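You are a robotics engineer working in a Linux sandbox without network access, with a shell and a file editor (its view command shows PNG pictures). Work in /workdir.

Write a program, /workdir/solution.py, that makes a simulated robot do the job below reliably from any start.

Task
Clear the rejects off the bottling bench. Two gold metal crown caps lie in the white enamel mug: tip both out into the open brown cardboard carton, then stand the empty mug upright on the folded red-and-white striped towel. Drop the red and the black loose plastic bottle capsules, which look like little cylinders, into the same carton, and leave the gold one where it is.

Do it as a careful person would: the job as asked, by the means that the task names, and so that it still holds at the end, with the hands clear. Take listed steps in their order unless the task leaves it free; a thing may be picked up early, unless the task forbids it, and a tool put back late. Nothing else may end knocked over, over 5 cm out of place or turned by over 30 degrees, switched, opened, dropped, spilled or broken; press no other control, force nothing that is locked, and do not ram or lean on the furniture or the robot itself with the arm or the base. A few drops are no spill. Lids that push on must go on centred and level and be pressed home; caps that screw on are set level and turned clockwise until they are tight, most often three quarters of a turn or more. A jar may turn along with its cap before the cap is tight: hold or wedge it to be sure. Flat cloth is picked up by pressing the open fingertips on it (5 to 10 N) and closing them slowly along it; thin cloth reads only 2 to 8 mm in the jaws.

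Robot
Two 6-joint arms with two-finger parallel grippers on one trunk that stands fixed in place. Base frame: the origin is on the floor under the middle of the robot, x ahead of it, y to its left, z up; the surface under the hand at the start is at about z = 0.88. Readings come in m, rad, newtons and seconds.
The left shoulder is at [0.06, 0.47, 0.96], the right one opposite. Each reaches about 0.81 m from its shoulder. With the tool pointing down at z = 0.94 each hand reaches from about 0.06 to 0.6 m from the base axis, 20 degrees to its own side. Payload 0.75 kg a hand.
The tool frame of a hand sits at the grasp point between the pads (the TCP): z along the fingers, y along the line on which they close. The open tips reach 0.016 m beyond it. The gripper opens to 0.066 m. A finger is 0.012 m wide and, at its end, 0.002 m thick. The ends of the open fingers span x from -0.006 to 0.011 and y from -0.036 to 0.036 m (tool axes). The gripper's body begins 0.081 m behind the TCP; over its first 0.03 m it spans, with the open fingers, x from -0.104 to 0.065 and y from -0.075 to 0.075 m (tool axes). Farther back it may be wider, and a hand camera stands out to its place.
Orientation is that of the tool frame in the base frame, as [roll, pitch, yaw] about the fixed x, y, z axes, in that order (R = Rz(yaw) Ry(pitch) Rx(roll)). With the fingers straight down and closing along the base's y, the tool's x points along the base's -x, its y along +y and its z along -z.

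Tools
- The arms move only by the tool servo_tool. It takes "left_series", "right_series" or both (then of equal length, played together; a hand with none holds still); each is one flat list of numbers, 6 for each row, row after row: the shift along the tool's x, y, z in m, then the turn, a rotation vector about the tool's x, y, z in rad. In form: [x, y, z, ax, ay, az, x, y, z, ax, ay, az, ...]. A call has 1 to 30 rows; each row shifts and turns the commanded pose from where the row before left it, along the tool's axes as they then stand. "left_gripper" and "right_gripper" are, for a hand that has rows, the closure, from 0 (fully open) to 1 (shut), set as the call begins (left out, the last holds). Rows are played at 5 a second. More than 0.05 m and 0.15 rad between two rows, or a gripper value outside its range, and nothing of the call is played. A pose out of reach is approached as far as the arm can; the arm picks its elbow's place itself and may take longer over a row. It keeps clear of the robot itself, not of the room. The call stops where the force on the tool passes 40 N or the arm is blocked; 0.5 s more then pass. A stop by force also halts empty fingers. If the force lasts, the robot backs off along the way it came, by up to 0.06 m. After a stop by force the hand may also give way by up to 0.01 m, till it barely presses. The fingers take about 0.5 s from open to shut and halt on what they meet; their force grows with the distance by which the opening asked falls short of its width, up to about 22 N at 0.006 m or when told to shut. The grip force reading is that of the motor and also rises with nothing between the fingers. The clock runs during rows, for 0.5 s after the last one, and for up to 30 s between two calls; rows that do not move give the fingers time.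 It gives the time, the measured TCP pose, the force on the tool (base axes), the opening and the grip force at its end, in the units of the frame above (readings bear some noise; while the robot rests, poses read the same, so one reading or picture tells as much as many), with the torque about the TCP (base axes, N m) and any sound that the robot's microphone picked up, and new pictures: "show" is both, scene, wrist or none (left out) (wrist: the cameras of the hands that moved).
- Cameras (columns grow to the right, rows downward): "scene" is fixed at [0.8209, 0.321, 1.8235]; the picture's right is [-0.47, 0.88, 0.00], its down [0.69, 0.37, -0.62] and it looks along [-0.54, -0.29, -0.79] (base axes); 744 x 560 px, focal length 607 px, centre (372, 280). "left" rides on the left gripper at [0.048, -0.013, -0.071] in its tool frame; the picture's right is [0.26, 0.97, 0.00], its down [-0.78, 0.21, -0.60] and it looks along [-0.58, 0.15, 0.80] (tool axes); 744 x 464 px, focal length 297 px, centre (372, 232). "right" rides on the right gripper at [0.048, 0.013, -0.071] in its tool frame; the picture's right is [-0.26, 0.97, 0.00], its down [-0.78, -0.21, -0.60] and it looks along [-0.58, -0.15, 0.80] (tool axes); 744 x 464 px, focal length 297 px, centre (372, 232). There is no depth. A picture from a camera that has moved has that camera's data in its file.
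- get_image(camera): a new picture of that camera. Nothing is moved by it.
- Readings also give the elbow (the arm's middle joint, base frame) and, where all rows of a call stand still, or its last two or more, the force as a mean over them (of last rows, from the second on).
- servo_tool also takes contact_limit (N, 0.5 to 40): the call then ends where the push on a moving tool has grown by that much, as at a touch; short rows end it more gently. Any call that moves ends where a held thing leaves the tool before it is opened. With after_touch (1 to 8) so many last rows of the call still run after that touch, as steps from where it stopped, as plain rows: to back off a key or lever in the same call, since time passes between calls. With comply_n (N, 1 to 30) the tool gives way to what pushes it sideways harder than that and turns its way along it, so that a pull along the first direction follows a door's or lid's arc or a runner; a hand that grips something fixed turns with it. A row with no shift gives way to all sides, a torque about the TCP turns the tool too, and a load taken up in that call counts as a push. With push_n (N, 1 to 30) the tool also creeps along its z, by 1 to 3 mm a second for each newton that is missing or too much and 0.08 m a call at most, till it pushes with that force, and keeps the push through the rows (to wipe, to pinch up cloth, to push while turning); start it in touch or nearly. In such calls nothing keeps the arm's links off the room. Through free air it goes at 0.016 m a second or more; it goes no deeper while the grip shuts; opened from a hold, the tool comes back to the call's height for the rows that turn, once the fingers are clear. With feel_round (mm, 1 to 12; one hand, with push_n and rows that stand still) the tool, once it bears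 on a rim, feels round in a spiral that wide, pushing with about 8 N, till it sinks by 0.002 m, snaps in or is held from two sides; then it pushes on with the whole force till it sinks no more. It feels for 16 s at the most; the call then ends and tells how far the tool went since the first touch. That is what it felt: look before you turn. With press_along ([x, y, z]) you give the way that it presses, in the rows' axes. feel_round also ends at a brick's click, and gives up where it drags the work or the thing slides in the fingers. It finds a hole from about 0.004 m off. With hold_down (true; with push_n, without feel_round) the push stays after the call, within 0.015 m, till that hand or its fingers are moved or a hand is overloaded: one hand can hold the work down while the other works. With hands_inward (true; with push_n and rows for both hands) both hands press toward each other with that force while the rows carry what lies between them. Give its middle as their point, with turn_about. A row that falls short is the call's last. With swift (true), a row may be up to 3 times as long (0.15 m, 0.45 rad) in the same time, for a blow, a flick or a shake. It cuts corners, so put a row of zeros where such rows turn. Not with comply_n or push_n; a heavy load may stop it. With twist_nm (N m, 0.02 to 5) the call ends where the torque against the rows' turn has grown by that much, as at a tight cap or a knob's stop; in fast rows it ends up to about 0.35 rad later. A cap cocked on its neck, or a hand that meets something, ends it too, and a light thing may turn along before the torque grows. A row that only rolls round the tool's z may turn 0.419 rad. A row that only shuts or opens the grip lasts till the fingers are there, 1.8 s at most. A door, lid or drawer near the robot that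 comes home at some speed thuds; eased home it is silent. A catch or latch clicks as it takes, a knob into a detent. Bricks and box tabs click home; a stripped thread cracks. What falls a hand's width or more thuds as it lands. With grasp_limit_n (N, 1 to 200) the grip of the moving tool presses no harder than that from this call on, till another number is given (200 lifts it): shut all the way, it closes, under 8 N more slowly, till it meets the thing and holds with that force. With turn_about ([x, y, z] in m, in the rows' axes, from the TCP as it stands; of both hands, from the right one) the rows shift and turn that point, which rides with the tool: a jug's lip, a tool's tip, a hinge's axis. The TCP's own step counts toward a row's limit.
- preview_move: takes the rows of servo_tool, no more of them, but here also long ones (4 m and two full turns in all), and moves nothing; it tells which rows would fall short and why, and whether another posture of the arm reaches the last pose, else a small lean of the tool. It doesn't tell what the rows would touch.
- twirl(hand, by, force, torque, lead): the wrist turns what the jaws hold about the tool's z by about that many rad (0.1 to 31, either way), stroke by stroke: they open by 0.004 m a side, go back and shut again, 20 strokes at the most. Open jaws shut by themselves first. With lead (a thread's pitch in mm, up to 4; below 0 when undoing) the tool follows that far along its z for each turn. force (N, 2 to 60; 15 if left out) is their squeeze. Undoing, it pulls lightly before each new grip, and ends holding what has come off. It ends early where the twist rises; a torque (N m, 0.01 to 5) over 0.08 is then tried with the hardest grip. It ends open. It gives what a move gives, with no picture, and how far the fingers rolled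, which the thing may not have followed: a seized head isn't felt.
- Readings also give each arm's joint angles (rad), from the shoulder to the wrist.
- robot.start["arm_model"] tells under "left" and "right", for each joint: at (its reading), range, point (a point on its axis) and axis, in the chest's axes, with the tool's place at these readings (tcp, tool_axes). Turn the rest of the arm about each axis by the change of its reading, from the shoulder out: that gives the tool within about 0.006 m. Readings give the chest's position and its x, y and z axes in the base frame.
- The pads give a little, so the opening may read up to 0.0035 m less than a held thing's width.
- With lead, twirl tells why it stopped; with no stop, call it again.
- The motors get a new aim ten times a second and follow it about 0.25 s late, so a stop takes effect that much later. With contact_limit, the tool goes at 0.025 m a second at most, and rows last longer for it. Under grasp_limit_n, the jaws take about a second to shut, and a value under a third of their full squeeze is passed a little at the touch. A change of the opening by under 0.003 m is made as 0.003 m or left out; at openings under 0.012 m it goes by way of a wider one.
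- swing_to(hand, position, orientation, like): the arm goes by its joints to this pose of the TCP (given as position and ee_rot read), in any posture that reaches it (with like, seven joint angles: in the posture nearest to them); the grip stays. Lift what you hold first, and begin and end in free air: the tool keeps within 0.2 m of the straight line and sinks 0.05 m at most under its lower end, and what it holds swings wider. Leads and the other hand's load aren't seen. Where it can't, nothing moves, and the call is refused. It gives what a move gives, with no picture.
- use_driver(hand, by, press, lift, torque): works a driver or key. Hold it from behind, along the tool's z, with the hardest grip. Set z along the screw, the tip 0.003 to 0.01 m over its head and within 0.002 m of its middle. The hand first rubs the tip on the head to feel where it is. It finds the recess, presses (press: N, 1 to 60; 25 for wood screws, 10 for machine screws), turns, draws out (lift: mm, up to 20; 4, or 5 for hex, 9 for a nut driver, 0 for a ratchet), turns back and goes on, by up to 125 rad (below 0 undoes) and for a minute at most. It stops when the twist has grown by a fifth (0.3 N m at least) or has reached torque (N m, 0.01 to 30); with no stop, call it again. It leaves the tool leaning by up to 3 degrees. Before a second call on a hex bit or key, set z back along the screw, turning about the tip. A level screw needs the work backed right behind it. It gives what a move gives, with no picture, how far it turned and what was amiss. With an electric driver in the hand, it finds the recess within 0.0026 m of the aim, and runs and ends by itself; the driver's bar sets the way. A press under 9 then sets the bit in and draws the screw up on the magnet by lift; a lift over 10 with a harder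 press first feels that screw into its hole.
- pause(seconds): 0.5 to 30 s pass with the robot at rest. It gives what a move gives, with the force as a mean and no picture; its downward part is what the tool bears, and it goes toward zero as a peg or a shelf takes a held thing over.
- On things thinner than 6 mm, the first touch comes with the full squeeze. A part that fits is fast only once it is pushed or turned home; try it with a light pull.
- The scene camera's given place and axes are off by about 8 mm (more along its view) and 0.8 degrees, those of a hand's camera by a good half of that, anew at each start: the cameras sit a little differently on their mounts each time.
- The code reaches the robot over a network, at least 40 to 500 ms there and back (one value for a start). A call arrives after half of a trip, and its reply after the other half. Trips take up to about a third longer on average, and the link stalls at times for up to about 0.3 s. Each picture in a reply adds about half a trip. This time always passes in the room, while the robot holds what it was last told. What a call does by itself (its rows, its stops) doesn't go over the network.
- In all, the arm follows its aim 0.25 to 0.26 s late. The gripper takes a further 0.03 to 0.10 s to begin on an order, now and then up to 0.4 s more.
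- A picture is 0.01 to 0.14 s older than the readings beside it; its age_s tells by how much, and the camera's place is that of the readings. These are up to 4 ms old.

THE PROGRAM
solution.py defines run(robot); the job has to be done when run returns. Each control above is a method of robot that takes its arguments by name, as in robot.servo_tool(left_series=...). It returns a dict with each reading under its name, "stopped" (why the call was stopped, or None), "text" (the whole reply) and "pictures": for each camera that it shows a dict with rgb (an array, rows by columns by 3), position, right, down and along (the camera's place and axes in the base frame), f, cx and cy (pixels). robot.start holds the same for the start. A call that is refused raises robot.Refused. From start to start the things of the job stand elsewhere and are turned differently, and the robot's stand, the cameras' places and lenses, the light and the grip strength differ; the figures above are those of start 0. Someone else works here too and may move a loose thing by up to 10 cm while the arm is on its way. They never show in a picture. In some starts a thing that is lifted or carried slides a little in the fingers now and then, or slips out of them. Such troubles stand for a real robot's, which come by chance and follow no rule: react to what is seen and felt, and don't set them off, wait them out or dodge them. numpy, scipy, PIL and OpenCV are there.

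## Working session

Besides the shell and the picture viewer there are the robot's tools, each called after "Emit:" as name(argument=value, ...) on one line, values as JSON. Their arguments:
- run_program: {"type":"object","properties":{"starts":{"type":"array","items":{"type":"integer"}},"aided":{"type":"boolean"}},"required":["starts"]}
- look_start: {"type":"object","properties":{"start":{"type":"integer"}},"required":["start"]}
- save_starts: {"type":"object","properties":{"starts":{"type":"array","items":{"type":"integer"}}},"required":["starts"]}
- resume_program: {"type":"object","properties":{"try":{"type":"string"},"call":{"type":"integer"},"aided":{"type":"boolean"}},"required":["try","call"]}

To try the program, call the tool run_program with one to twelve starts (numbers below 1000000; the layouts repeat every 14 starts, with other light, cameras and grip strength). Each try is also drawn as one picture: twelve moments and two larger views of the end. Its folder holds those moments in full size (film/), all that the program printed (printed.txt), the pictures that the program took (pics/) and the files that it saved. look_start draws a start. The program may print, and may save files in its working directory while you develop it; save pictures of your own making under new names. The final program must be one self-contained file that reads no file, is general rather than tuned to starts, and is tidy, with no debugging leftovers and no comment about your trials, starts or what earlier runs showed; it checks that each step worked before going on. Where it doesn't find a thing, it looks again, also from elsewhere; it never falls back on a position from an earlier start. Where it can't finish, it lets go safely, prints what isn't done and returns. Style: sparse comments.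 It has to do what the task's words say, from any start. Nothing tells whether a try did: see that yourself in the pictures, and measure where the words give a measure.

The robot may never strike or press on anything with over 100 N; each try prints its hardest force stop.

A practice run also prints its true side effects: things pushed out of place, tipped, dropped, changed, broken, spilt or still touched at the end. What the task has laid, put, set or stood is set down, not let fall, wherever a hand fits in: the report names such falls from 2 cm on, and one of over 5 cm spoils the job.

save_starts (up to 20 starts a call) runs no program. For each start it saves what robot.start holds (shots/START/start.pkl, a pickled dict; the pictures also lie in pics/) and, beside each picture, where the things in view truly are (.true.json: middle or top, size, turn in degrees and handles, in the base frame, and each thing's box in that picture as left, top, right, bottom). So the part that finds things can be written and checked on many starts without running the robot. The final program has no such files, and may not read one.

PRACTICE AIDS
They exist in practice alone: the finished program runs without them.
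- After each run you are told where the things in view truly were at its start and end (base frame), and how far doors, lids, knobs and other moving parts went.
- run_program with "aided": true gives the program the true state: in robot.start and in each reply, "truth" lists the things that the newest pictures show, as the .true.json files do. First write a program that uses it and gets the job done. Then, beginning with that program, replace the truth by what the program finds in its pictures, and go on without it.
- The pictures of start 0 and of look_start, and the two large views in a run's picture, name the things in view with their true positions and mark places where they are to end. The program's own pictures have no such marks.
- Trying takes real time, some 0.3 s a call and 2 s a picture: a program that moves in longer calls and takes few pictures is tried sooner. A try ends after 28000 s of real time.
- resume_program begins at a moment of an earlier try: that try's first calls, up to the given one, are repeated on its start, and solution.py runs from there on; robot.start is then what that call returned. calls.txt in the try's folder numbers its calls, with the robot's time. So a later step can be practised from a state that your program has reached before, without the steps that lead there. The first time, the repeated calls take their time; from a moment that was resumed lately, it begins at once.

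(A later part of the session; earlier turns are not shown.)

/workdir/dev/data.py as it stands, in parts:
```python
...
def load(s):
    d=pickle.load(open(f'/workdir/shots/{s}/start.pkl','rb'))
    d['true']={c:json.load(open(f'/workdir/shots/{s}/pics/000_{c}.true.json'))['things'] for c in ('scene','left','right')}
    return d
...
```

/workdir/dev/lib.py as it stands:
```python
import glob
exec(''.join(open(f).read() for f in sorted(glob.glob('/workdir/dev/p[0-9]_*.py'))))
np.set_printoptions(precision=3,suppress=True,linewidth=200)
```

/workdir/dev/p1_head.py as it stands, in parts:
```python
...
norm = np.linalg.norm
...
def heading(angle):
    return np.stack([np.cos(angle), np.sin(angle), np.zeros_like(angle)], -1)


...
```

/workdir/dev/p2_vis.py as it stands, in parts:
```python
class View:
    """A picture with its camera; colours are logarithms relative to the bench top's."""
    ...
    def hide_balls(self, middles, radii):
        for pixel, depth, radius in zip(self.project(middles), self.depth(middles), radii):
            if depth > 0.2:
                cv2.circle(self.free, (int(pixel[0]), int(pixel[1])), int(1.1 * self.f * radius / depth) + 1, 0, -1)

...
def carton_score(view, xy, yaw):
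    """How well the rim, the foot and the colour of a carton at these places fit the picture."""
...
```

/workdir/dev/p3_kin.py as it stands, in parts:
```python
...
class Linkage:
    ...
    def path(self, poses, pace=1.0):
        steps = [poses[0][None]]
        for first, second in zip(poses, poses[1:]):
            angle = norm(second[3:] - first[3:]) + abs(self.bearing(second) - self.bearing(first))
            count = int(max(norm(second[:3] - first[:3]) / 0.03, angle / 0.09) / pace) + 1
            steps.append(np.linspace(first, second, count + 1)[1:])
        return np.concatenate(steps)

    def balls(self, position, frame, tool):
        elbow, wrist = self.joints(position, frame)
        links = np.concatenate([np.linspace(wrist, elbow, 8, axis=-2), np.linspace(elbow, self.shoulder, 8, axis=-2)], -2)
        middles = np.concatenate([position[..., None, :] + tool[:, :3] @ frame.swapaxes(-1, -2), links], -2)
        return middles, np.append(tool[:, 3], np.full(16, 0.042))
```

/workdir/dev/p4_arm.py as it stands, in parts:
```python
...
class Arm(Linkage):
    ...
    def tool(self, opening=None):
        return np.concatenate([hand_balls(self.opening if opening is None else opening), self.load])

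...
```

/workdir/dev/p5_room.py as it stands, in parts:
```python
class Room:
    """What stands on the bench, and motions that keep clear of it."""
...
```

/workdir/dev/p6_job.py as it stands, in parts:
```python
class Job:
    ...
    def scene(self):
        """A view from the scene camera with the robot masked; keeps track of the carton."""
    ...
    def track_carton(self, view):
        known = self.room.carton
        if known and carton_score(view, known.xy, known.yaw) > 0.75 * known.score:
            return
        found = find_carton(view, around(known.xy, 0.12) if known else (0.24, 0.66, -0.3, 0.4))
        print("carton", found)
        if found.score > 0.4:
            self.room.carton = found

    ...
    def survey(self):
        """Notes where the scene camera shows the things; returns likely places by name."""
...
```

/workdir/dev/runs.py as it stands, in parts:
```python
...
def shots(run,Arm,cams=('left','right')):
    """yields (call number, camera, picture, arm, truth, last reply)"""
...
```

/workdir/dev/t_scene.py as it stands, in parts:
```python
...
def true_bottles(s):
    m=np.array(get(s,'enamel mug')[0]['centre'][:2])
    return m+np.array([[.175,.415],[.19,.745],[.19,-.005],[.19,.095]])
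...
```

```bash
cd /workdir && cat > dev/t_mv.py <<'E'
import sys; sys.path.insert(0,'/workdir/dev')
from lib import *; from runs import *
import builtins; pr=builtins.print
def print(*a): pass
rng=np.random.default_rng(0)
for run in sys.argv[1:]:
    job=None; out=run[-3:]
    for n,c,p,arms,truth,last in shots(run,Arm,('scene','left','right')):
        if c!='scene': continue
        class R:
            def get_image(self,camera): return {'pictures':{'scene':p}}
        if job is None:
            job=Job.__new__(Job); job.room=Room(); job.left,job.right=arms['left'],arms['right']; job.scene_camera=job.scene_colour=None
            job.robot=R(); job.scene(); good=job.room.carton; continue
        job.robot=R()
        if min(norm(a.position[:2]-good.xy) for a in arms.values())>0.14: continue
        if job.right.opening<0.02: job.right.load=np.array([[0.003,-0.04,0.024,0.058]])
        else: job.right.load=np.zeros((0,4))
        job.room.carton=good; v=job.scene(); 
        v=View(p,job.scene_colour); v.origin,v.axes=job.scene_camera
        for arm in arms.values(): v.hide_balls(*arm.balls(arm.position,arm.frame,arm.tool()))
        out+=f' | #{n} {carton_score(v,good.xy,good.yaw)/good.score:.2f}'
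        for d in (0.02,0.04,0.1):
            old=good._replace(xy=good.xy+d*heading(good.yaw+rng.integers(4)*np.pi/2)[:2]); job.room.carton=old; job.scene()
            out+=f' {carton_score(v,old.xy,old.yaw)/good.score:.2f}>{norm(job.room.carton.xy-good.xy)*1000:.0f}'
    pr(out)
E
python3 dev/t_mv.py runs/009_start10[0-6] runs/010_start10[789] runs/010_start11[0-3]
```

```text
carton Box(xy=array([0.405, 0.032]), yaw=np.float64(3.0892327760299634), score=0.8716278148664011)
carton Box(xy=array([0.396, 0.025]), yaw=np.float64(3.080506129769992), score=0.8360668295944059)
carton Box(xy=array([0.395, 0.025]), yaw=np.float64(3.0892327760299634), score=0.7925846446349863)
carton Box(xy=array([0.395, 0.025]), yaw=np.float64(3.080506129769992), score=0.7947264207103737)
carton Box(xy=array([0.395, 0.024]), yaw=np.float64(3.080506129769992), score=0.7929459643268018)
carton Box(xy=array([0.395, 0.025]), yaw=np.float64(3.07177948351002), score=0.7318628764810916)
carton Box(xy=array([0.395, 0.024]), yaw=np.float64(3.080506129769992), score=0.7277730749559033)
carton Box(xy=array([0.395, 0.024]), yaw=np.float64(3.07177948351002), score=0.738076686823554)
carton Box(xy=array([0.396, 0.025]), yaw=np.float64(3.0630528372500483), score=0.725134788311188)
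carton Box(xy=array([0.395, 0.029]), yaw=np.float64(3.0455995447301047), score=0.7266584116309532)
carton Box(xy=array([0.395, 0.029]), yaw=np.float64(3.0543261909900767), score=0.7278322675296244)
carton Box(xy=array([0.394, 0.024]), yaw=np.float64(3.0892327760299634), score=0.7658028488809412)
carton Box(xy=array([0.395, 0.025]), yaw=np.float64(3.07177948351002), score=0.7564822088588368)
carton Box(xy=array([0.395, 0.024]), yaw=np.float64(3.080506129769992), score=0.7765416015278209)
100 | #24 0.94 0.61>0 0.24>1 0.06>1 | #60 0.84 0.62>1 0.33>1 0.07>1 | #64 0.84 0.43>0 0.30>4 0.06>4 | #80 0.88 0.55>2 0.48>1 0.09>1
carton Box(xy=array([0.515, 0.102]), yaw=np.float64(2.91469985083053), score=0.7247083966536326)
carton Box(xy=array([0.523, 0.066]), yaw=np.float64(2.949606435870417), score=0.7245311314979809)
carton Box(xy=array([0.522, 0.064]), yaw=np.float64(2.949606435870417), score=0.675596446203188)
carton Box(xy=array([0.522, 0.064]), yaw=np.float64(2.9496064358704173), score=0.679045385909041)
carton Box(xy=array([0.523, 0.064]), yaw=np.float64(2.9496064358704173), score=0.6797343232273555)
carton Box(xy=array([0.521, 0.065]), yaw=np.float64(2.949606435870417), score=0.703901275019503)
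carton Box(xy=array([0.521, 0.064]), yaw=np.float64(2.949606435870417), score=0.7063416954635371)
carton Box(xy=array([0.521, 0.064]), yaw=np.float64(2.949606435870417), score=0.7067676746722766)
carton Box(xy=array([0.521, 0.064]), yaw=np.float64(2.9496064358704173), score=0.7330853923327938)
carton Box(xy=array([0.521, 0.064]), yaw=np.float64(2.949606435870417), score=0.7328719844632244)
carton Box(xy=array([0.521, 0.064]), yaw=np.float64(2.949606435870417), score=0.731718591415189)
101 | #26 0.92 0.59>3 0.52>3 0.22>2 | #61 0.96 0.55>3 0.52>3 0.40>3 | #65 0.98 0.58>3 0.57>3 0.60>3
carton Box(xy=array([0.35 , 0.074]), yaw=np.float64(1.53588974175501), score=0.7240229712077305)
carton Box(xy=array([0.35 , 0.074]), yaw=np.float64(1.53588974175501), score=0.7240229712077305)
carton Box(xy=array([0.349, 0.074]), yaw=np.float64(1.5271630954950381), score=0.777124433157902)
carton Box(xy=array([0.349, 0.074]), yaw=np.float64(1.5271630954950381), score=0.772821791446247)
carton Box(xy=array([0.349, 0.075]), yaw=np.float64(1.5271630954950381), score=0.7764757732504838)
carton Box(xy=array([0.349, 0.073]), yaw=np.float64(1.5184364492350666), score=0.8165455456580049)
carton Box(xy=array([0.349, 0.073]), yaw=np.float64(1.5184364492350666), score=0.8188465547024648)
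carton Box(xy=array([0.349, 0.074]), yaw=np.float64(1.5184364492350666), score=0.8198830046920536)
carton Box(xy=array([0.349, 0.074]), yaw=np.float64(1.5184364492350666), score=0.8162101729336743)
carton Box(xy=array([0.349, 0.073]), yaw=np.float64(1.5184364492350666), score=0.8128824758658341)
carton Box(xy=array([0.349, 0.074]), yaw=np.float64(1.5184364492350666), score=0.8153067149854044)
102 | #24 1.02 0.72>1 0.49>2 0.28>1 | #59 1.07 0.62>1 0.68>2 0.27>2 | #63 1.06 0.63>2 0.69>2 0.33>2
carton Box(xy=array([0.456, 0.067]), yaw=np.float64(2.7925268031909276), score=0.7254791616626053)
carton Box(xy=array([0.448, 0.066]), yaw=np.float64(2.8012534494508987), score=0.7995408842492002)
carton Box(xy=array([0.447, 0.064]), yaw=np.float64(2.7925268031909276), score=0.7884384899816483)
carton Box(xy=array([0.447, 0.064]), yaw=np.float64(2.801253449450899), score=0.7848695321942825)
carton Box(xy=array([0.447, 0.064]), yaw=np.float64(2.792526803190927), score=0.7873222852356065)
carton Box(xy=array([0.447, 0.065]), yaw=np.float64(2.8012534494508987), score=0.8017325850391607)
carton Box(xy=array([0.447, 0.064]), yaw=np.float64(2.801253449450899), score=0.8005153351557365)
carton Box(xy=array([0.447, 0.064]), yaw=np.float64(2.801253449450899), score=0.7999777836263726)
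carton Box(xy=array([0.448, 0.065]), yaw=np.float64(2.8012534494508987), score=0.850718772402873)
carton Box(xy=array([0.447, 0.064]), yaw=np.float64(2.8012534494508987), score=0.8501531892600397)
carton Box(xy=array([0.447, 0.065]), yaw=np.float64(2.8012534494508987), score=0.8521417204045967)
carton Box(xy=array([0.448, 0.065]), yaw=np.float64(2.8012534494508987), score=0.8368428653900392)
carton Box(xy=array([0.448, 0.065]), yaw=np.float64(2.801253449450899), score=0.8360307649260299)
carton Box(xy=array([0.448, 0.065]), yaw=np.float64(2.801253449450899), score=0.8394429841543163)
103 | #23 0.96 0.52>2 0.54>2 0.45>2 | #57 0.98 0.53>2 0.53>2 0.40>2 | #61 1.05 0.57>1 0.60>2 0.31>1 | #77 1.03 0.68>1 0.59>1 0.24>1
carton Box(xy=array([0.363, 0.157]), yaw=np.float64(2.3649211364523164), score=0.817077009871816)
carton Box(xy=array([0.371, 0.157]), yaw=np.float64(2.356194490192345), score=0.8311021161136445)
carton Box(xy=array([0.37 , 0.156]), yaw=np.float64(2.3649211364523164), score=0.7580706344845338)
carton Box(xy=array([0.37 , 0.156]), yaw=np.float64(2.3649211364523164), score=0.7578917969431093)
carton Box(xy=array([0.37 , 0.156]), yaw=np.float64(2.3649211364523164), score=0.7578917969431093)
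carton Box(xy=array([0.37 , 0.157]), yaw=np.float64(2.356194490192345), score=0.8048039020655992)
carton Box(xy=array([0.37 , 0.157]), yaw=np.float64(2.356194490192345), score=0.8048039020655992)
carton Box(xy=array([0.369, 0.156]), yaw=np.float64(2.3649211364523164), score=0.7927724266603048)
carton Box(xy=array([0.369, 0.156]), yaw=np.float64(2.3649211364523164), score=0.7951404933292087)
carton Box(xy=array([0.369, 0.156]), yaw=np.float64(2.3649211364523164), score=0.7927724266603048)
104 | #20 0.91 0.38>1 0.24>2 0.05>2 | #73 0.95 0.78>20 0.67>1 0.43>1 | #77 0.94 0.65>2 0.65>2 0.11>2
carton Box(xy=array([0.325, 0.095]), yaw=np.float64(1.3788101090755205), score=0.7554124314248847)
carton Box(xy=array([0.332, 0.09 ]), yaw=np.float64(1.3788101090755203), score=0.7562778195696014)
carton Box(xy=array([0.332, 0.092]), yaw=np.float64(1.413716694115407), score=0.6676048397209094)
carton Box(xy=array([0.333, 0.091]), yaw=np.float64(1.413716694115407), score=0.6643102511036685)
carton Box(xy=array([0.333, 0.092]), yaw=np.float64(1.413716694115407), score=0.6640324963967342)
carton Box(xy=array([0.331, 0.091]), yaw=np.float64(1.3962634015954636), score=0.7621945857042922)
carton Box(xy=array([0.331, 0.091]), yaw=np.float64(1.3962634015954634), score=0.7627299744853929)
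carton Box(xy=array([0.331, 0.091]), yaw=np.float64(1.3962634015954634), score=0.7618201151290465)
carton Box(xy=array([0.331, 0.092]), yaw=np.float64(1.4049900478554354), score=0.7640402267509747)
carton Box(xy=array([0.33 , 0.092]), yaw=np.float64(1.4049900478554354), score=0.7645627609366706)
carton Box(xy=array([0.331, 0.091]), yaw=np.float64(1.3962634015954634), score=0.7639820982299167)
carton Box(xy=array([0.332, 0.091]), yaw=np.float64(1.3962634015954634), score=0.7623111062920561)
carton Box(xy=array([0.331, 0.092]), yaw=np.float64(1.3962634015954634), score=0.7623639844595363)
carton Box(xy=array([0.332, 0.092]), yaw=np.float64(1.3962634015954636), score=0.7633058767692715)
105 | #25 0.83 0.60>2 0.55>1 0.25>2 | #64 0.99 0.66>2 0.50>2 0.14>2 | #68 0.99 0.70>3 0.50>3 0.56>2 | #96 1.00 0.63>2 0.54>2 0.56>2
carton Box(xy=array([0.38 , 0.004]), yaw=np.float64(1.6493361431346416), score=0.7004646273897441)
carton Box(xy=array([0.361, 0.015]), yaw=np.float64(1.6493361431346416), score=0.8090957201089982)
carton Box(xy=array([0.361, 0.015]), yaw=np.float64(1.6580627893946132), score=0.7535280021986006)
carton Box(xy=array([0.361, 0.015]), yaw=np.float64(1.658062789394613), score=0.7518738020042892)
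carton Box(xy=array([0.361, 0.015]), yaw=np.float64(1.6580627893946132), score=0.7513831583365858)
carton Box(xy=array([0.361, 0.015]), yaw=np.float64(1.658062789394613), score=0.8167912024148932)
carton Box(xy=array([0.361, 0.015]), yaw=np.float64(1.658062789394613), score=0.8167836902643408)
carton Box(xy=array([0.361, 0.015]), yaw=np.float64(1.6580627893946132), score=0.8171938547035928)
carton Box(xy=array([0.361, 0.015]), yaw=np.float64(1.6493361431346414), score=0.8417986593185259)
carton Box(xy=array([0.361, 0.015]), yaw=np.float64(1.658062789394613), score=0.8395837617136017)
carton Box(xy=array([0.361, 0.015]), yaw=np.float64(1.658062789394613), score=0.8435404852292971)
carton Box(xy=array([0.361, 0.015]), yaw=np.float64(1.658062789394613), score=0.813483481557975)
carton Box(xy=array([0.361, 0.015]), yaw=np.float64(1.658062789394613), score=0.8114414954042521)
carton Box(xy=array([0.36 , 0.015]), yaw=np.float64(1.6580627893946132), score=0.8129308577642895)
106 | #22 0.90 0.40>1 0.45>1 0.39>0 | #58 1.00 0.68>1 0.60>1 0.27>1 | #62 1.03 0.70>1 0.37>1 0.16>0 | #76 0.98 0.46>0 0.34>1 0.43>1
carton Box(xy=array([ 0.419, -0.027]), yaw=np.float64(1.4748032179352084), score=0.7578967738582426)
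carton Box(xy=array([ 0.427, -0.039]), yaw=np.float64(1.4748032179352084), score=0.7636370424046574)
carton Box(xy=array([ 0.426, -0.041]), yaw=np.float64(1.4748032179352084), score=0.7549754033135302)
carton Box(xy=array([ 0.427, -0.04 ]), yaw=np.float64(1.4748032179352084), score=0.7519517737425743)
carton Box(xy=array([ 0.426, -0.041]), yaw=np.float64(1.4748032179352084), score=0.753493660071537)
carton Box(xy=array([ 0.426, -0.041]), yaw=np.float64(1.4573499254152653), score=0.7781476158287582)
carton Box(xy=array([ 0.426, -0.041]), yaw=np.float64(1.4573499254152653), score=0.7780037662258967)
carton Box(xy=array([ 0.426, -0.041]), yaw=np.float64(1.4660765716752369), score=0.7790546132090439)
carton Box(xy=array([ 0.426, -0.041]), yaw=np.float64(1.4573499254152653), score=0.7914229071933975)
carton Box(xy=array([ 0.426, -0.041]), yaw=np.float64(1.4573499254152653), score=0.7911514242050462)
carton Box(xy=array([ 0.426, -0.041]), yaw=np.float64(1.4573499254152653), score=0.7901325818257009)
carton Box(xy=array([ 0.425, -0.041]), yaw=np.float64(1.4573499254152653), score=0.7804115815535281)
carton Box(xy=array([ 0.426, -0.041]), yaw=np.float64(1.4573499254152653), score=0.7828890789901787)
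carton Box(xy=array([ 0.426, -0.042]), yaw=np.float64(1.4486232791552935), score=0.7575499192089107)
107 | #23 0.97 0.69>1 0.54>1 0.24>2 | #59 0.98 0.67>2 0.32>2 0.56>2 | #64 0.97 0.68>2 0.37>2 0.20>1 | #77 0.94 0.71>2 0.58>2 0.56>2
carton Box(xy=array([0.356, 0.002]), yaw=np.float64(3.12413936106985), score=0.7356234519650496)
carton Box(xy=array([ 0.361, -0.015]), yaw=np.float64(3.12413936106985), score=0.8139479823506441)
carton Box(xy=array([ 0.362, -0.016]), yaw=np.float64(3.12413936106985), score=0.814326981844513)
carton Box(xy=array([ 0.361, -0.016]), yaw=np.float64(3.12413936106985), score=0.8151086939268446)
carton Box(xy=array([ 0.362, -0.015]), yaw=np.float64(-0.008726646259971648), score=0.8127289574564737)
carton Box(xy=array([ 0.361, -0.016]), yaw=np.float64(-0.0174532925199433), score=0.8287523126865982)
carton Box(xy=array([ 0.361, -0.016]), yaw=np.float64(-0.0174532925199433), score=0.8287763256119185)
carton Box(xy=array([ 0.361, -0.015]), yaw=np.float64(3.12413936106985), score=0.8276097241738893)
carton Box(xy=array([ 0.362, -0.017]), yaw=np.float64(-0.0174532925199433), score=0.8514295804176238)
carton Box(xy=array([ 0.362, -0.016]), yaw=np.float64(3.12413936106985), score=0.8520294815580465)
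carton Box(xy=array([ 0.362, -0.016]), yaw=np.float64(3.12413936106985), score=0.85209638509582)
carton Box(xy=array([ 0.362, -0.017]), yaw=np.float64(-0.0174532925199433), score=0.8248680674454623)
carton Box(xy=array([ 0.362, -0.016]), yaw=np.float64(-0.0174532925199433), score=0.8265932284687695)
carton Box(xy=array([ 0.361, -0.016]), yaw=np.float64(3.12413936106985), score=0.8262933471746612)
108 | #21 0.99 0.66>0 0.50>0 0.34>1 | #62 1.01 0.71>1 0.49>1 0.35>0 | #67 1.03 0.48>1 0.62>1 0.31>1 | #85 0.99 0.47>1 0.43>1 0.33>1
carton Box(xy=array([0.366, 0.128]), yaw=np.float64(2.050761871093337), score=0.7750602889598184)
carton Box(xy=array([0.373, 0.121]), yaw=np.float64(2.0594885173533086), score=0.792972302040317)
carton Box(xy=array([0.373, 0.121]), yaw=np.float64(2.0594885173533086), score=0.7177641973317801)
carton Box(xy=array([0.374, 0.121]), yaw=np.float64(2.050761871093337), score=0.7215207620263049)
carton Box(xy=array([0.373, 0.122]), yaw=np.float64(2.0594885173533086), score=0.7174071445753682)
carton Box(xy=array([0.374, 0.121]), yaw=np.float64(2.050761871093337), score=0.8063311627232549)
carton Box(xy=array([0.374, 0.121]), yaw=np.float64(2.050761871093337), score=0.8057822611464032)
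carton Box(xy=array([0.373, 0.121]), yaw=np.float64(2.0594885173533086), score=0.7993140662367724)
carton Box(xy=array([0.373, 0.121]), yaw=np.float64(2.0594885173533086), score=0.812216188602945)
carton Box(xy=array([0.374, 0.121]), yaw=np.float64(2.050761871093337), score=0.8141529165077246)
carton Box(xy=array([0.374, 0.121]), yaw=np.float64(2.050761871093337), score=0.8128402874746746)
carton Box(xy=array([0.373, 0.121]), yaw=np.float64(2.0594885173533086), score=0.8136244836455462)
carton Box(xy=array([0.374, 0.121]), yaw=np.float64(2.0594885173533086), score=0.8081351094389109)
carton Box(xy=array([0.373, 0.121]), yaw=np.float64(2.0594885173533086), score=0.8127334945875847)
109 | #20 0.90 0.49>0 0.44>1 0.15>1 | #59 1.01 0.54>1 0.55>1 0.17>0 | #64 1.02 0.60>0 0.54>1 0.37>1 | #79 1.03 0.69>0 0.39>1 0.48>1
carton Box(xy=array([ 0.4  , -0.031]), yaw=np.float64(3.0543261909900767), score=0.7162967056931344)
carton Box(xy=array([ 0.394, -0.033]), yaw=np.float64(3.0543261909900767), score=0.7231237791766425)
carton Box(xy=array([ 0.395, -0.033]), yaw=np.float64(3.0455995447301047), score=0.7338201498108646)
carton Box(xy=array([ 0.394, -0.033]), yaw=np.float64(3.0543261909900767), score=0.7321782252388908)
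carton Box(xy=array([ 0.394, -0.034]), yaw=np.float64(3.0455995447301047), score=0.7351649708162262)
carton Box(xy=array([ 0.393, -0.033]), yaw=np.float64(3.0543261909900767), score=0.767510286455804)
carton Box(xy=array([ 0.393, -0.033]), yaw=np.float64(3.0543261909900767), score=0.769510645340892)
carton Box(xy=array([ 0.394, -0.033]), yaw=np.float64(3.0543261909900767), score=0.7660915475925162)
carton Box(xy=array([ 0.394, -0.034]), yaw=np.float64(3.0455995447301047), score=0.7991969093921988)
carton Box(xy=array([ 0.393, -0.034]), yaw=np.float64(3.0455995447301047), score=0.8011294727824689)
carton Box(xy=array([ 0.394, -0.034]), yaw=np.float64(3.0543261909900767), score=0.7947814795183356)
carton Box(xy=array([ 0.394, -0.035]), yaw=np.float64(3.036872898470133), score=0.7872305276784808)
carton Box(xy=array([ 0.393, -0.034]), yaw=np.float64(3.0455995447301047), score=0.7896412552170488)
carton Box(xy=array([ 0.393, -0.034]), yaw=np.float64(3.0543261909900767), score=0.7883769275037005)
110 | #29 1.01 0.59>1 0.57>0 0.45>1 | #72 1.04 0.59>1 0.53>1 0.34>1 | #77 1.06 0.65>2 0.51>2 0.20>1 | #98 1.05 0.72>2 0.55>1 0.26>2
carton Box(xy=array([0.445, 0.153]), yaw=np.float64(1.5707963267948966), score=0.647694722673348)
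carton Box(xy=array([0.435, 0.138]), yaw=np.float64(1.5969762655748114), score=0.6523157680185326)
carton Box(xy=array([0.435, 0.138]), yaw=np.float64(1.5969762655748114), score=0.5991197139573519)
carton Box(xy=array([0.436, 0.138]), yaw=np.float64(1.5969762655748116), score=0.5957671039510863)
carton Box(xy=array([0.435, 0.138]), yaw=np.float64(1.5969762655748116), score=0.5989680957118345)
carton Box(xy=array([0.435, 0.138]), yaw=np.float64(1.5969762655748114), score=0.6434377561026807)
carton Box(xy=array([0.436, 0.138]), yaw=np.float64(1.5969762655748116), score=0.6452541266788852)
carton Box(xy=array([0.436, 0.138]), yaw=np.float64(1.5969762655748114), score=0.6435927629407137)
carton Box(xy=array([0.436, 0.138]), yaw=np.float64(1.5969762655748116), score=0.6641891701025291)
carton Box(xy=array([0.436, 0.138]), yaw=np.float64(1.5969762655748116), score=0.6627890484107702)
carton Box(xy=array([0.435, 0.138]), yaw=np.float64(1.5969762655748116), score=0.6615543241478072)
carton Box(xy=array([0.436, 0.138]), yaw=np.float64(1.5969762655748114), score=0.644859091658937)
carton Box(xy=array([0.436, 0.138]), yaw=np.float64(1.5969762655748116), score=0.6457648019947999)
carton Box(xy=array([0.436, 0.138]), yaw=np.float64(1.5969762655748114), score=0.6458193131930494)
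111 | #29 0.92 0.61>0 0.46>1 0.42>0 | #81 0.98 0.73>0 0.68>1 0.39>1 | #86 1.02 0.57>1 0.57>1 0.39>0 | #103 0.99 0.59>1 0.57>1 0.38>1
carton Box(xy=array([0.332, 0.075]), yaw=np.float64(0.043633231299858244), score=0.8013047787636647)
carton Box(xy=array([0.34 , 0.063]), yaw=np.float64(0.043633231299858244), score=0.8229610446696629)
carton Box(xy=array([0.339, 0.062]), yaw=np.float64(0.043633231299858244), score=0.8282088134266915)
carton Box(xy=array([0.34 , 0.062]), yaw=np.float64(0.043633231299858244), score=0.8316279955960195)
carton Box(xy=array([0.339, 0.063]), yaw=np.float64(0.043633231299858244), score=0.8292871356147145)
carton Box(xy=array([0.34 , 0.062]), yaw=np.float64(0.03490658503988659), score=0.8198935023680541)
carton Box(xy=array([0.339, 0.062]), yaw=np.float64(0.03490658503988659), score=0.8224994392877332)
carton Box(xy=array([0.339, 0.063]), yaw=np.float64(0.043633231299858244), score=0.8342251260055455)
carton Box(xy=array([0.34 , 0.062]), yaw=np.float64(0.03490658503988659), score=0.8466249838688022)
carton Box(xy=array([0.34 , 0.062]), yaw=np.float64(0.043633231299858244), score=0.8465550597395476)
carton Box(xy=array([0.34 , 0.062]), yaw=np.float64(0.043633231299858244), score=0.8464661923781105)
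carton Box(xy=array([0.34 , 0.062]), yaw=np.float64(0.043633231299858244), score=0.8475222596940438)
carton Box(xy=array([0.34 , 0.062]), yaw=np.float64(0.043633231299858244), score=0.8477393669397841)
carton Box(xy=array([0.34 , 0.062]), yaw=np.float64(0.05235987755982989), score=0.850199985024494)
112 | #25 0.98 0.66>2 0.58>1 0.42>1 | #66 0.98 0.48>2 0.57>1 0.17>1 | #71 0.98 0.47>2 0.51>2 0.43>2 | #90 0.97 0.48>2 0.34>2 0.19>2
carton Box(xy=array([0.332, 0.107]), yaw=np.float64(2.993239667170275), score=0.7769708920751462)
carton Box(xy=array([0.355, 0.089]), yaw=np.float64(3.0106929596902186), score=0.808657879464364)
carton Box(xy=array([0.356, 0.088]), yaw=np.float64(3.01941960595019), score=0.7709315047422549)
carton Box(xy=array([0.356, 0.089]), yaw=np.float64(3.0106929596902186), score=0.7679909819280282)
carton Box(xy=array([0.356, 0.088]), yaw=np.float64(3.0194196059501897), score=0.7698723565969722)
carton Box(xy=array([0.356, 0.087]), yaw=np.float64(3.0106929596902186), score=0.7887782558150914)
carton Box(xy=array([0.356, 0.089]), yaw=np.float64(3.010692959690218), score=0.784836727757125)
carton Box(xy=array([0.355, 0.086]), yaw=np.float64(3.0106929596902186), score=0.7866810153683891)
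carton Box(xy=array([0.356, 0.089]), yaw=np.float64(3.0106929596902186), score=0.793155665562121)
carton Box(xy=array([0.356, 0.089]), yaw=np.float64(3.0106929596902186), score=0.7915454019874459)
carton Box(xy=array([0.356, 0.09 ]), yaw=np.float64(3.0019663134302466), score=0.7925554317879144)
carton Box(xy=array([0.355, 0.089]), yaw=np.float64(3.010692959690218), score=0.8131813432415451)
carton Box(xy=array([0.356, 0.089]), yaw=np.float64(3.010692959690218), score=0.8086066507289142)
carton Box(xy=array([0.356, 0.089]), yaw=np.float64(3.0106929596902186), score=0.8135028167130792)
113 | #24 0.94 0.50>1 0.42>1 0.19>1 | #59 0.97 0.48>2 0.50>0 0.13>2 | #64 0.97 0.64>1 0.51>1 0.18>2 | #83 1.00 0.65>0 0.30>0 0.38>0
```

```bash
cd /workdir && sed -i 's/^        print("carton", found)$//' dev/p6_job.py && sed -i 's/> 0.75 \* known.score/> 0.85 * known.score/' dev/p6_job.py && cat > dev/t_bs.py <<'E'
import sys; sys.path.insert(0,'/workdir/dev')
import lib; from lib import *; from data import *; from t_scene import true_bottles
lib.print=lambda *a:None
from multiprocessing import Pool
def mk(s):
    d=load(s)
    class R:
        start=d
        def get_image(self,camera): return {'pictures':d['pictures']}
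    job=Job(R()); 
    (job.calibrate if hasattr(job,'calibrate') else job.scene)()
    return job
def one(s):
    job=mk(s); places=job.survey(); e=job.room.carton.xy-get(s,'empty waste carton')[0]['centre'][:2]
    B=np.array([b.xy for b in job.room.bottles]).reshape(-1,2)-e; TB=true_bottles(s); D=norm(B[:,None]-TB,axis=-1)
    err=D.min(0)*1000 if len(B) else np.full(4,999)
    false=[(B[i]*100).round().astype(int).tolist() for i in range(len(B)) if D[i].min()>0.08]
    return f'{s}:e{norm(e)*1000:.0f} '+','.join(f'{x:.0f}' if x<90 else '-' for x in err)+(f' F{false}' if false else '')
if __name__=='__main__':
    S=sorted(STARTS,key=lambda s:(s%14,s)); res=Pool(2).map(one,S)
    for L in range(14): print(L,' | '.join(r for s,r in zip(S,res) if s%14==L))
E
time python3 dev/t_bs.py
```

```text
0 0:e3 4,-,4,7 | 14:e4 2,-,5,5 | 28:e2 2,4,3,6 | 42:e1 4,44,7,6 | 56:e6 6,4,6,10 | 70:e2 3,9,4,2
1 1:e24 5,7,0,4 | 15:e3 5,-,9,3 | 29:e3 5,4,5,1 | 43:e1 5,2,3,7 | 57:e2 4,5,5,3 | 71:e2 4,5,8,2
2 2:e2 1,4,6,4 | 16:e2 0,3,3,3 | 30:e4 5,1,3,4 | 44:e4 6,8,2,4 | 58:e4 2,5,1,1 | 72:e1 3,16,1,4
3 3:e3 5,1,2,2 | 17:e3 7,-,4,1 F[[61, -32]] | 31:e4 41,-,5,2 | 45:e5 18,12,4,- | 59:e1 3,6,4,4 | 73:e4 15,9,5,4
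4 4:e2 5,79,8,6 | 18:e2 4,3,1,1 F[[75, -27], [69, -28]] | 32:e3 9,9,6,3 | 46:e4 5,5,3,5 | 60:e1 4,-,8,4 | 74:e5 5,4,4,4
5 5:e3 4,11,5,4 | 19:e5 5,7,6,4 | 33:e4 4,12,7,18 | 47:e20 5,14,7,8 | 61:e3 4,-,5,5 | 75:e2 9,83,4,- F[[70, 61]]
6 6:e3 3,-,7,3 | 20:e2 4,-,4,6 F[[69, -32], [61, -34]] | 34:e3 2,21,5,7 | 48:e1 3,-,4,4 F[[66, -33], [56, -35]] | 62:e1 3,-,29,4 | 76:e3 8,10,4,-
7 7:e7 4,-,7,1 | 21:e13 7,24,8,4 | 35:e3 6,4,5,- | 49:e2 6,4,6,3 F[[58, -29], [64, -29]] | 63:e2 4,8,2,3 F[[65, -37]] | 77:e2 2,-,5,5
8 8:e19 3,-,17,8 | 22:e2 1,7,6,3 F[[58, 0], [69, -6]] | 36:e4 2,9,4,7 | 50:e1 5,4,5,1 | 64:e4 9,64,5,11 | 78:e3 6,-,35,7
9 9:e3 7,10,2,- F[[65, 74]] | 23:e2 3,12,3,10 | 37:e3 6,7,6,7 F[[63, 58]] | 51:e3 4,14,5,8 | 65:e2 10,3,5,- | 79:e2 1,4,6,3
10 10:e2 2,6,5,5 | 24:e4 1,4,8,5 | 38:e4 0,3,4,5 | 52:e1 4,6,1,- | 66:e3 35,7,1,5
11 11:e4 6,10,3,5 | 25:e6 8,9,3,6 | 39:e1 6,8,7,2 F[[67, -21]] | 53:e1 4,6,4,5 F[[67, -33], [61, -34]] | 67:e4 7,17,3,6
12 12:e5 7,11,5,7 | 26:e2 3,9,6,8 | 40:e0 3,1,4,1 | 54:e2 7,13,6,6 | 68:e4 36,3,2,2
13 13:e3 1,9,3,1 | 27:e1 5,-,2,5 | 41:e4 2,-,4,3 F[[65, -39], [59, -42]] | 55:e4 10,6,8,6 | 69:e1 4,-,3,3 F[[74, 0]]
real	3m23.675s
user	6m29.866s
sys	0m8.523s
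```

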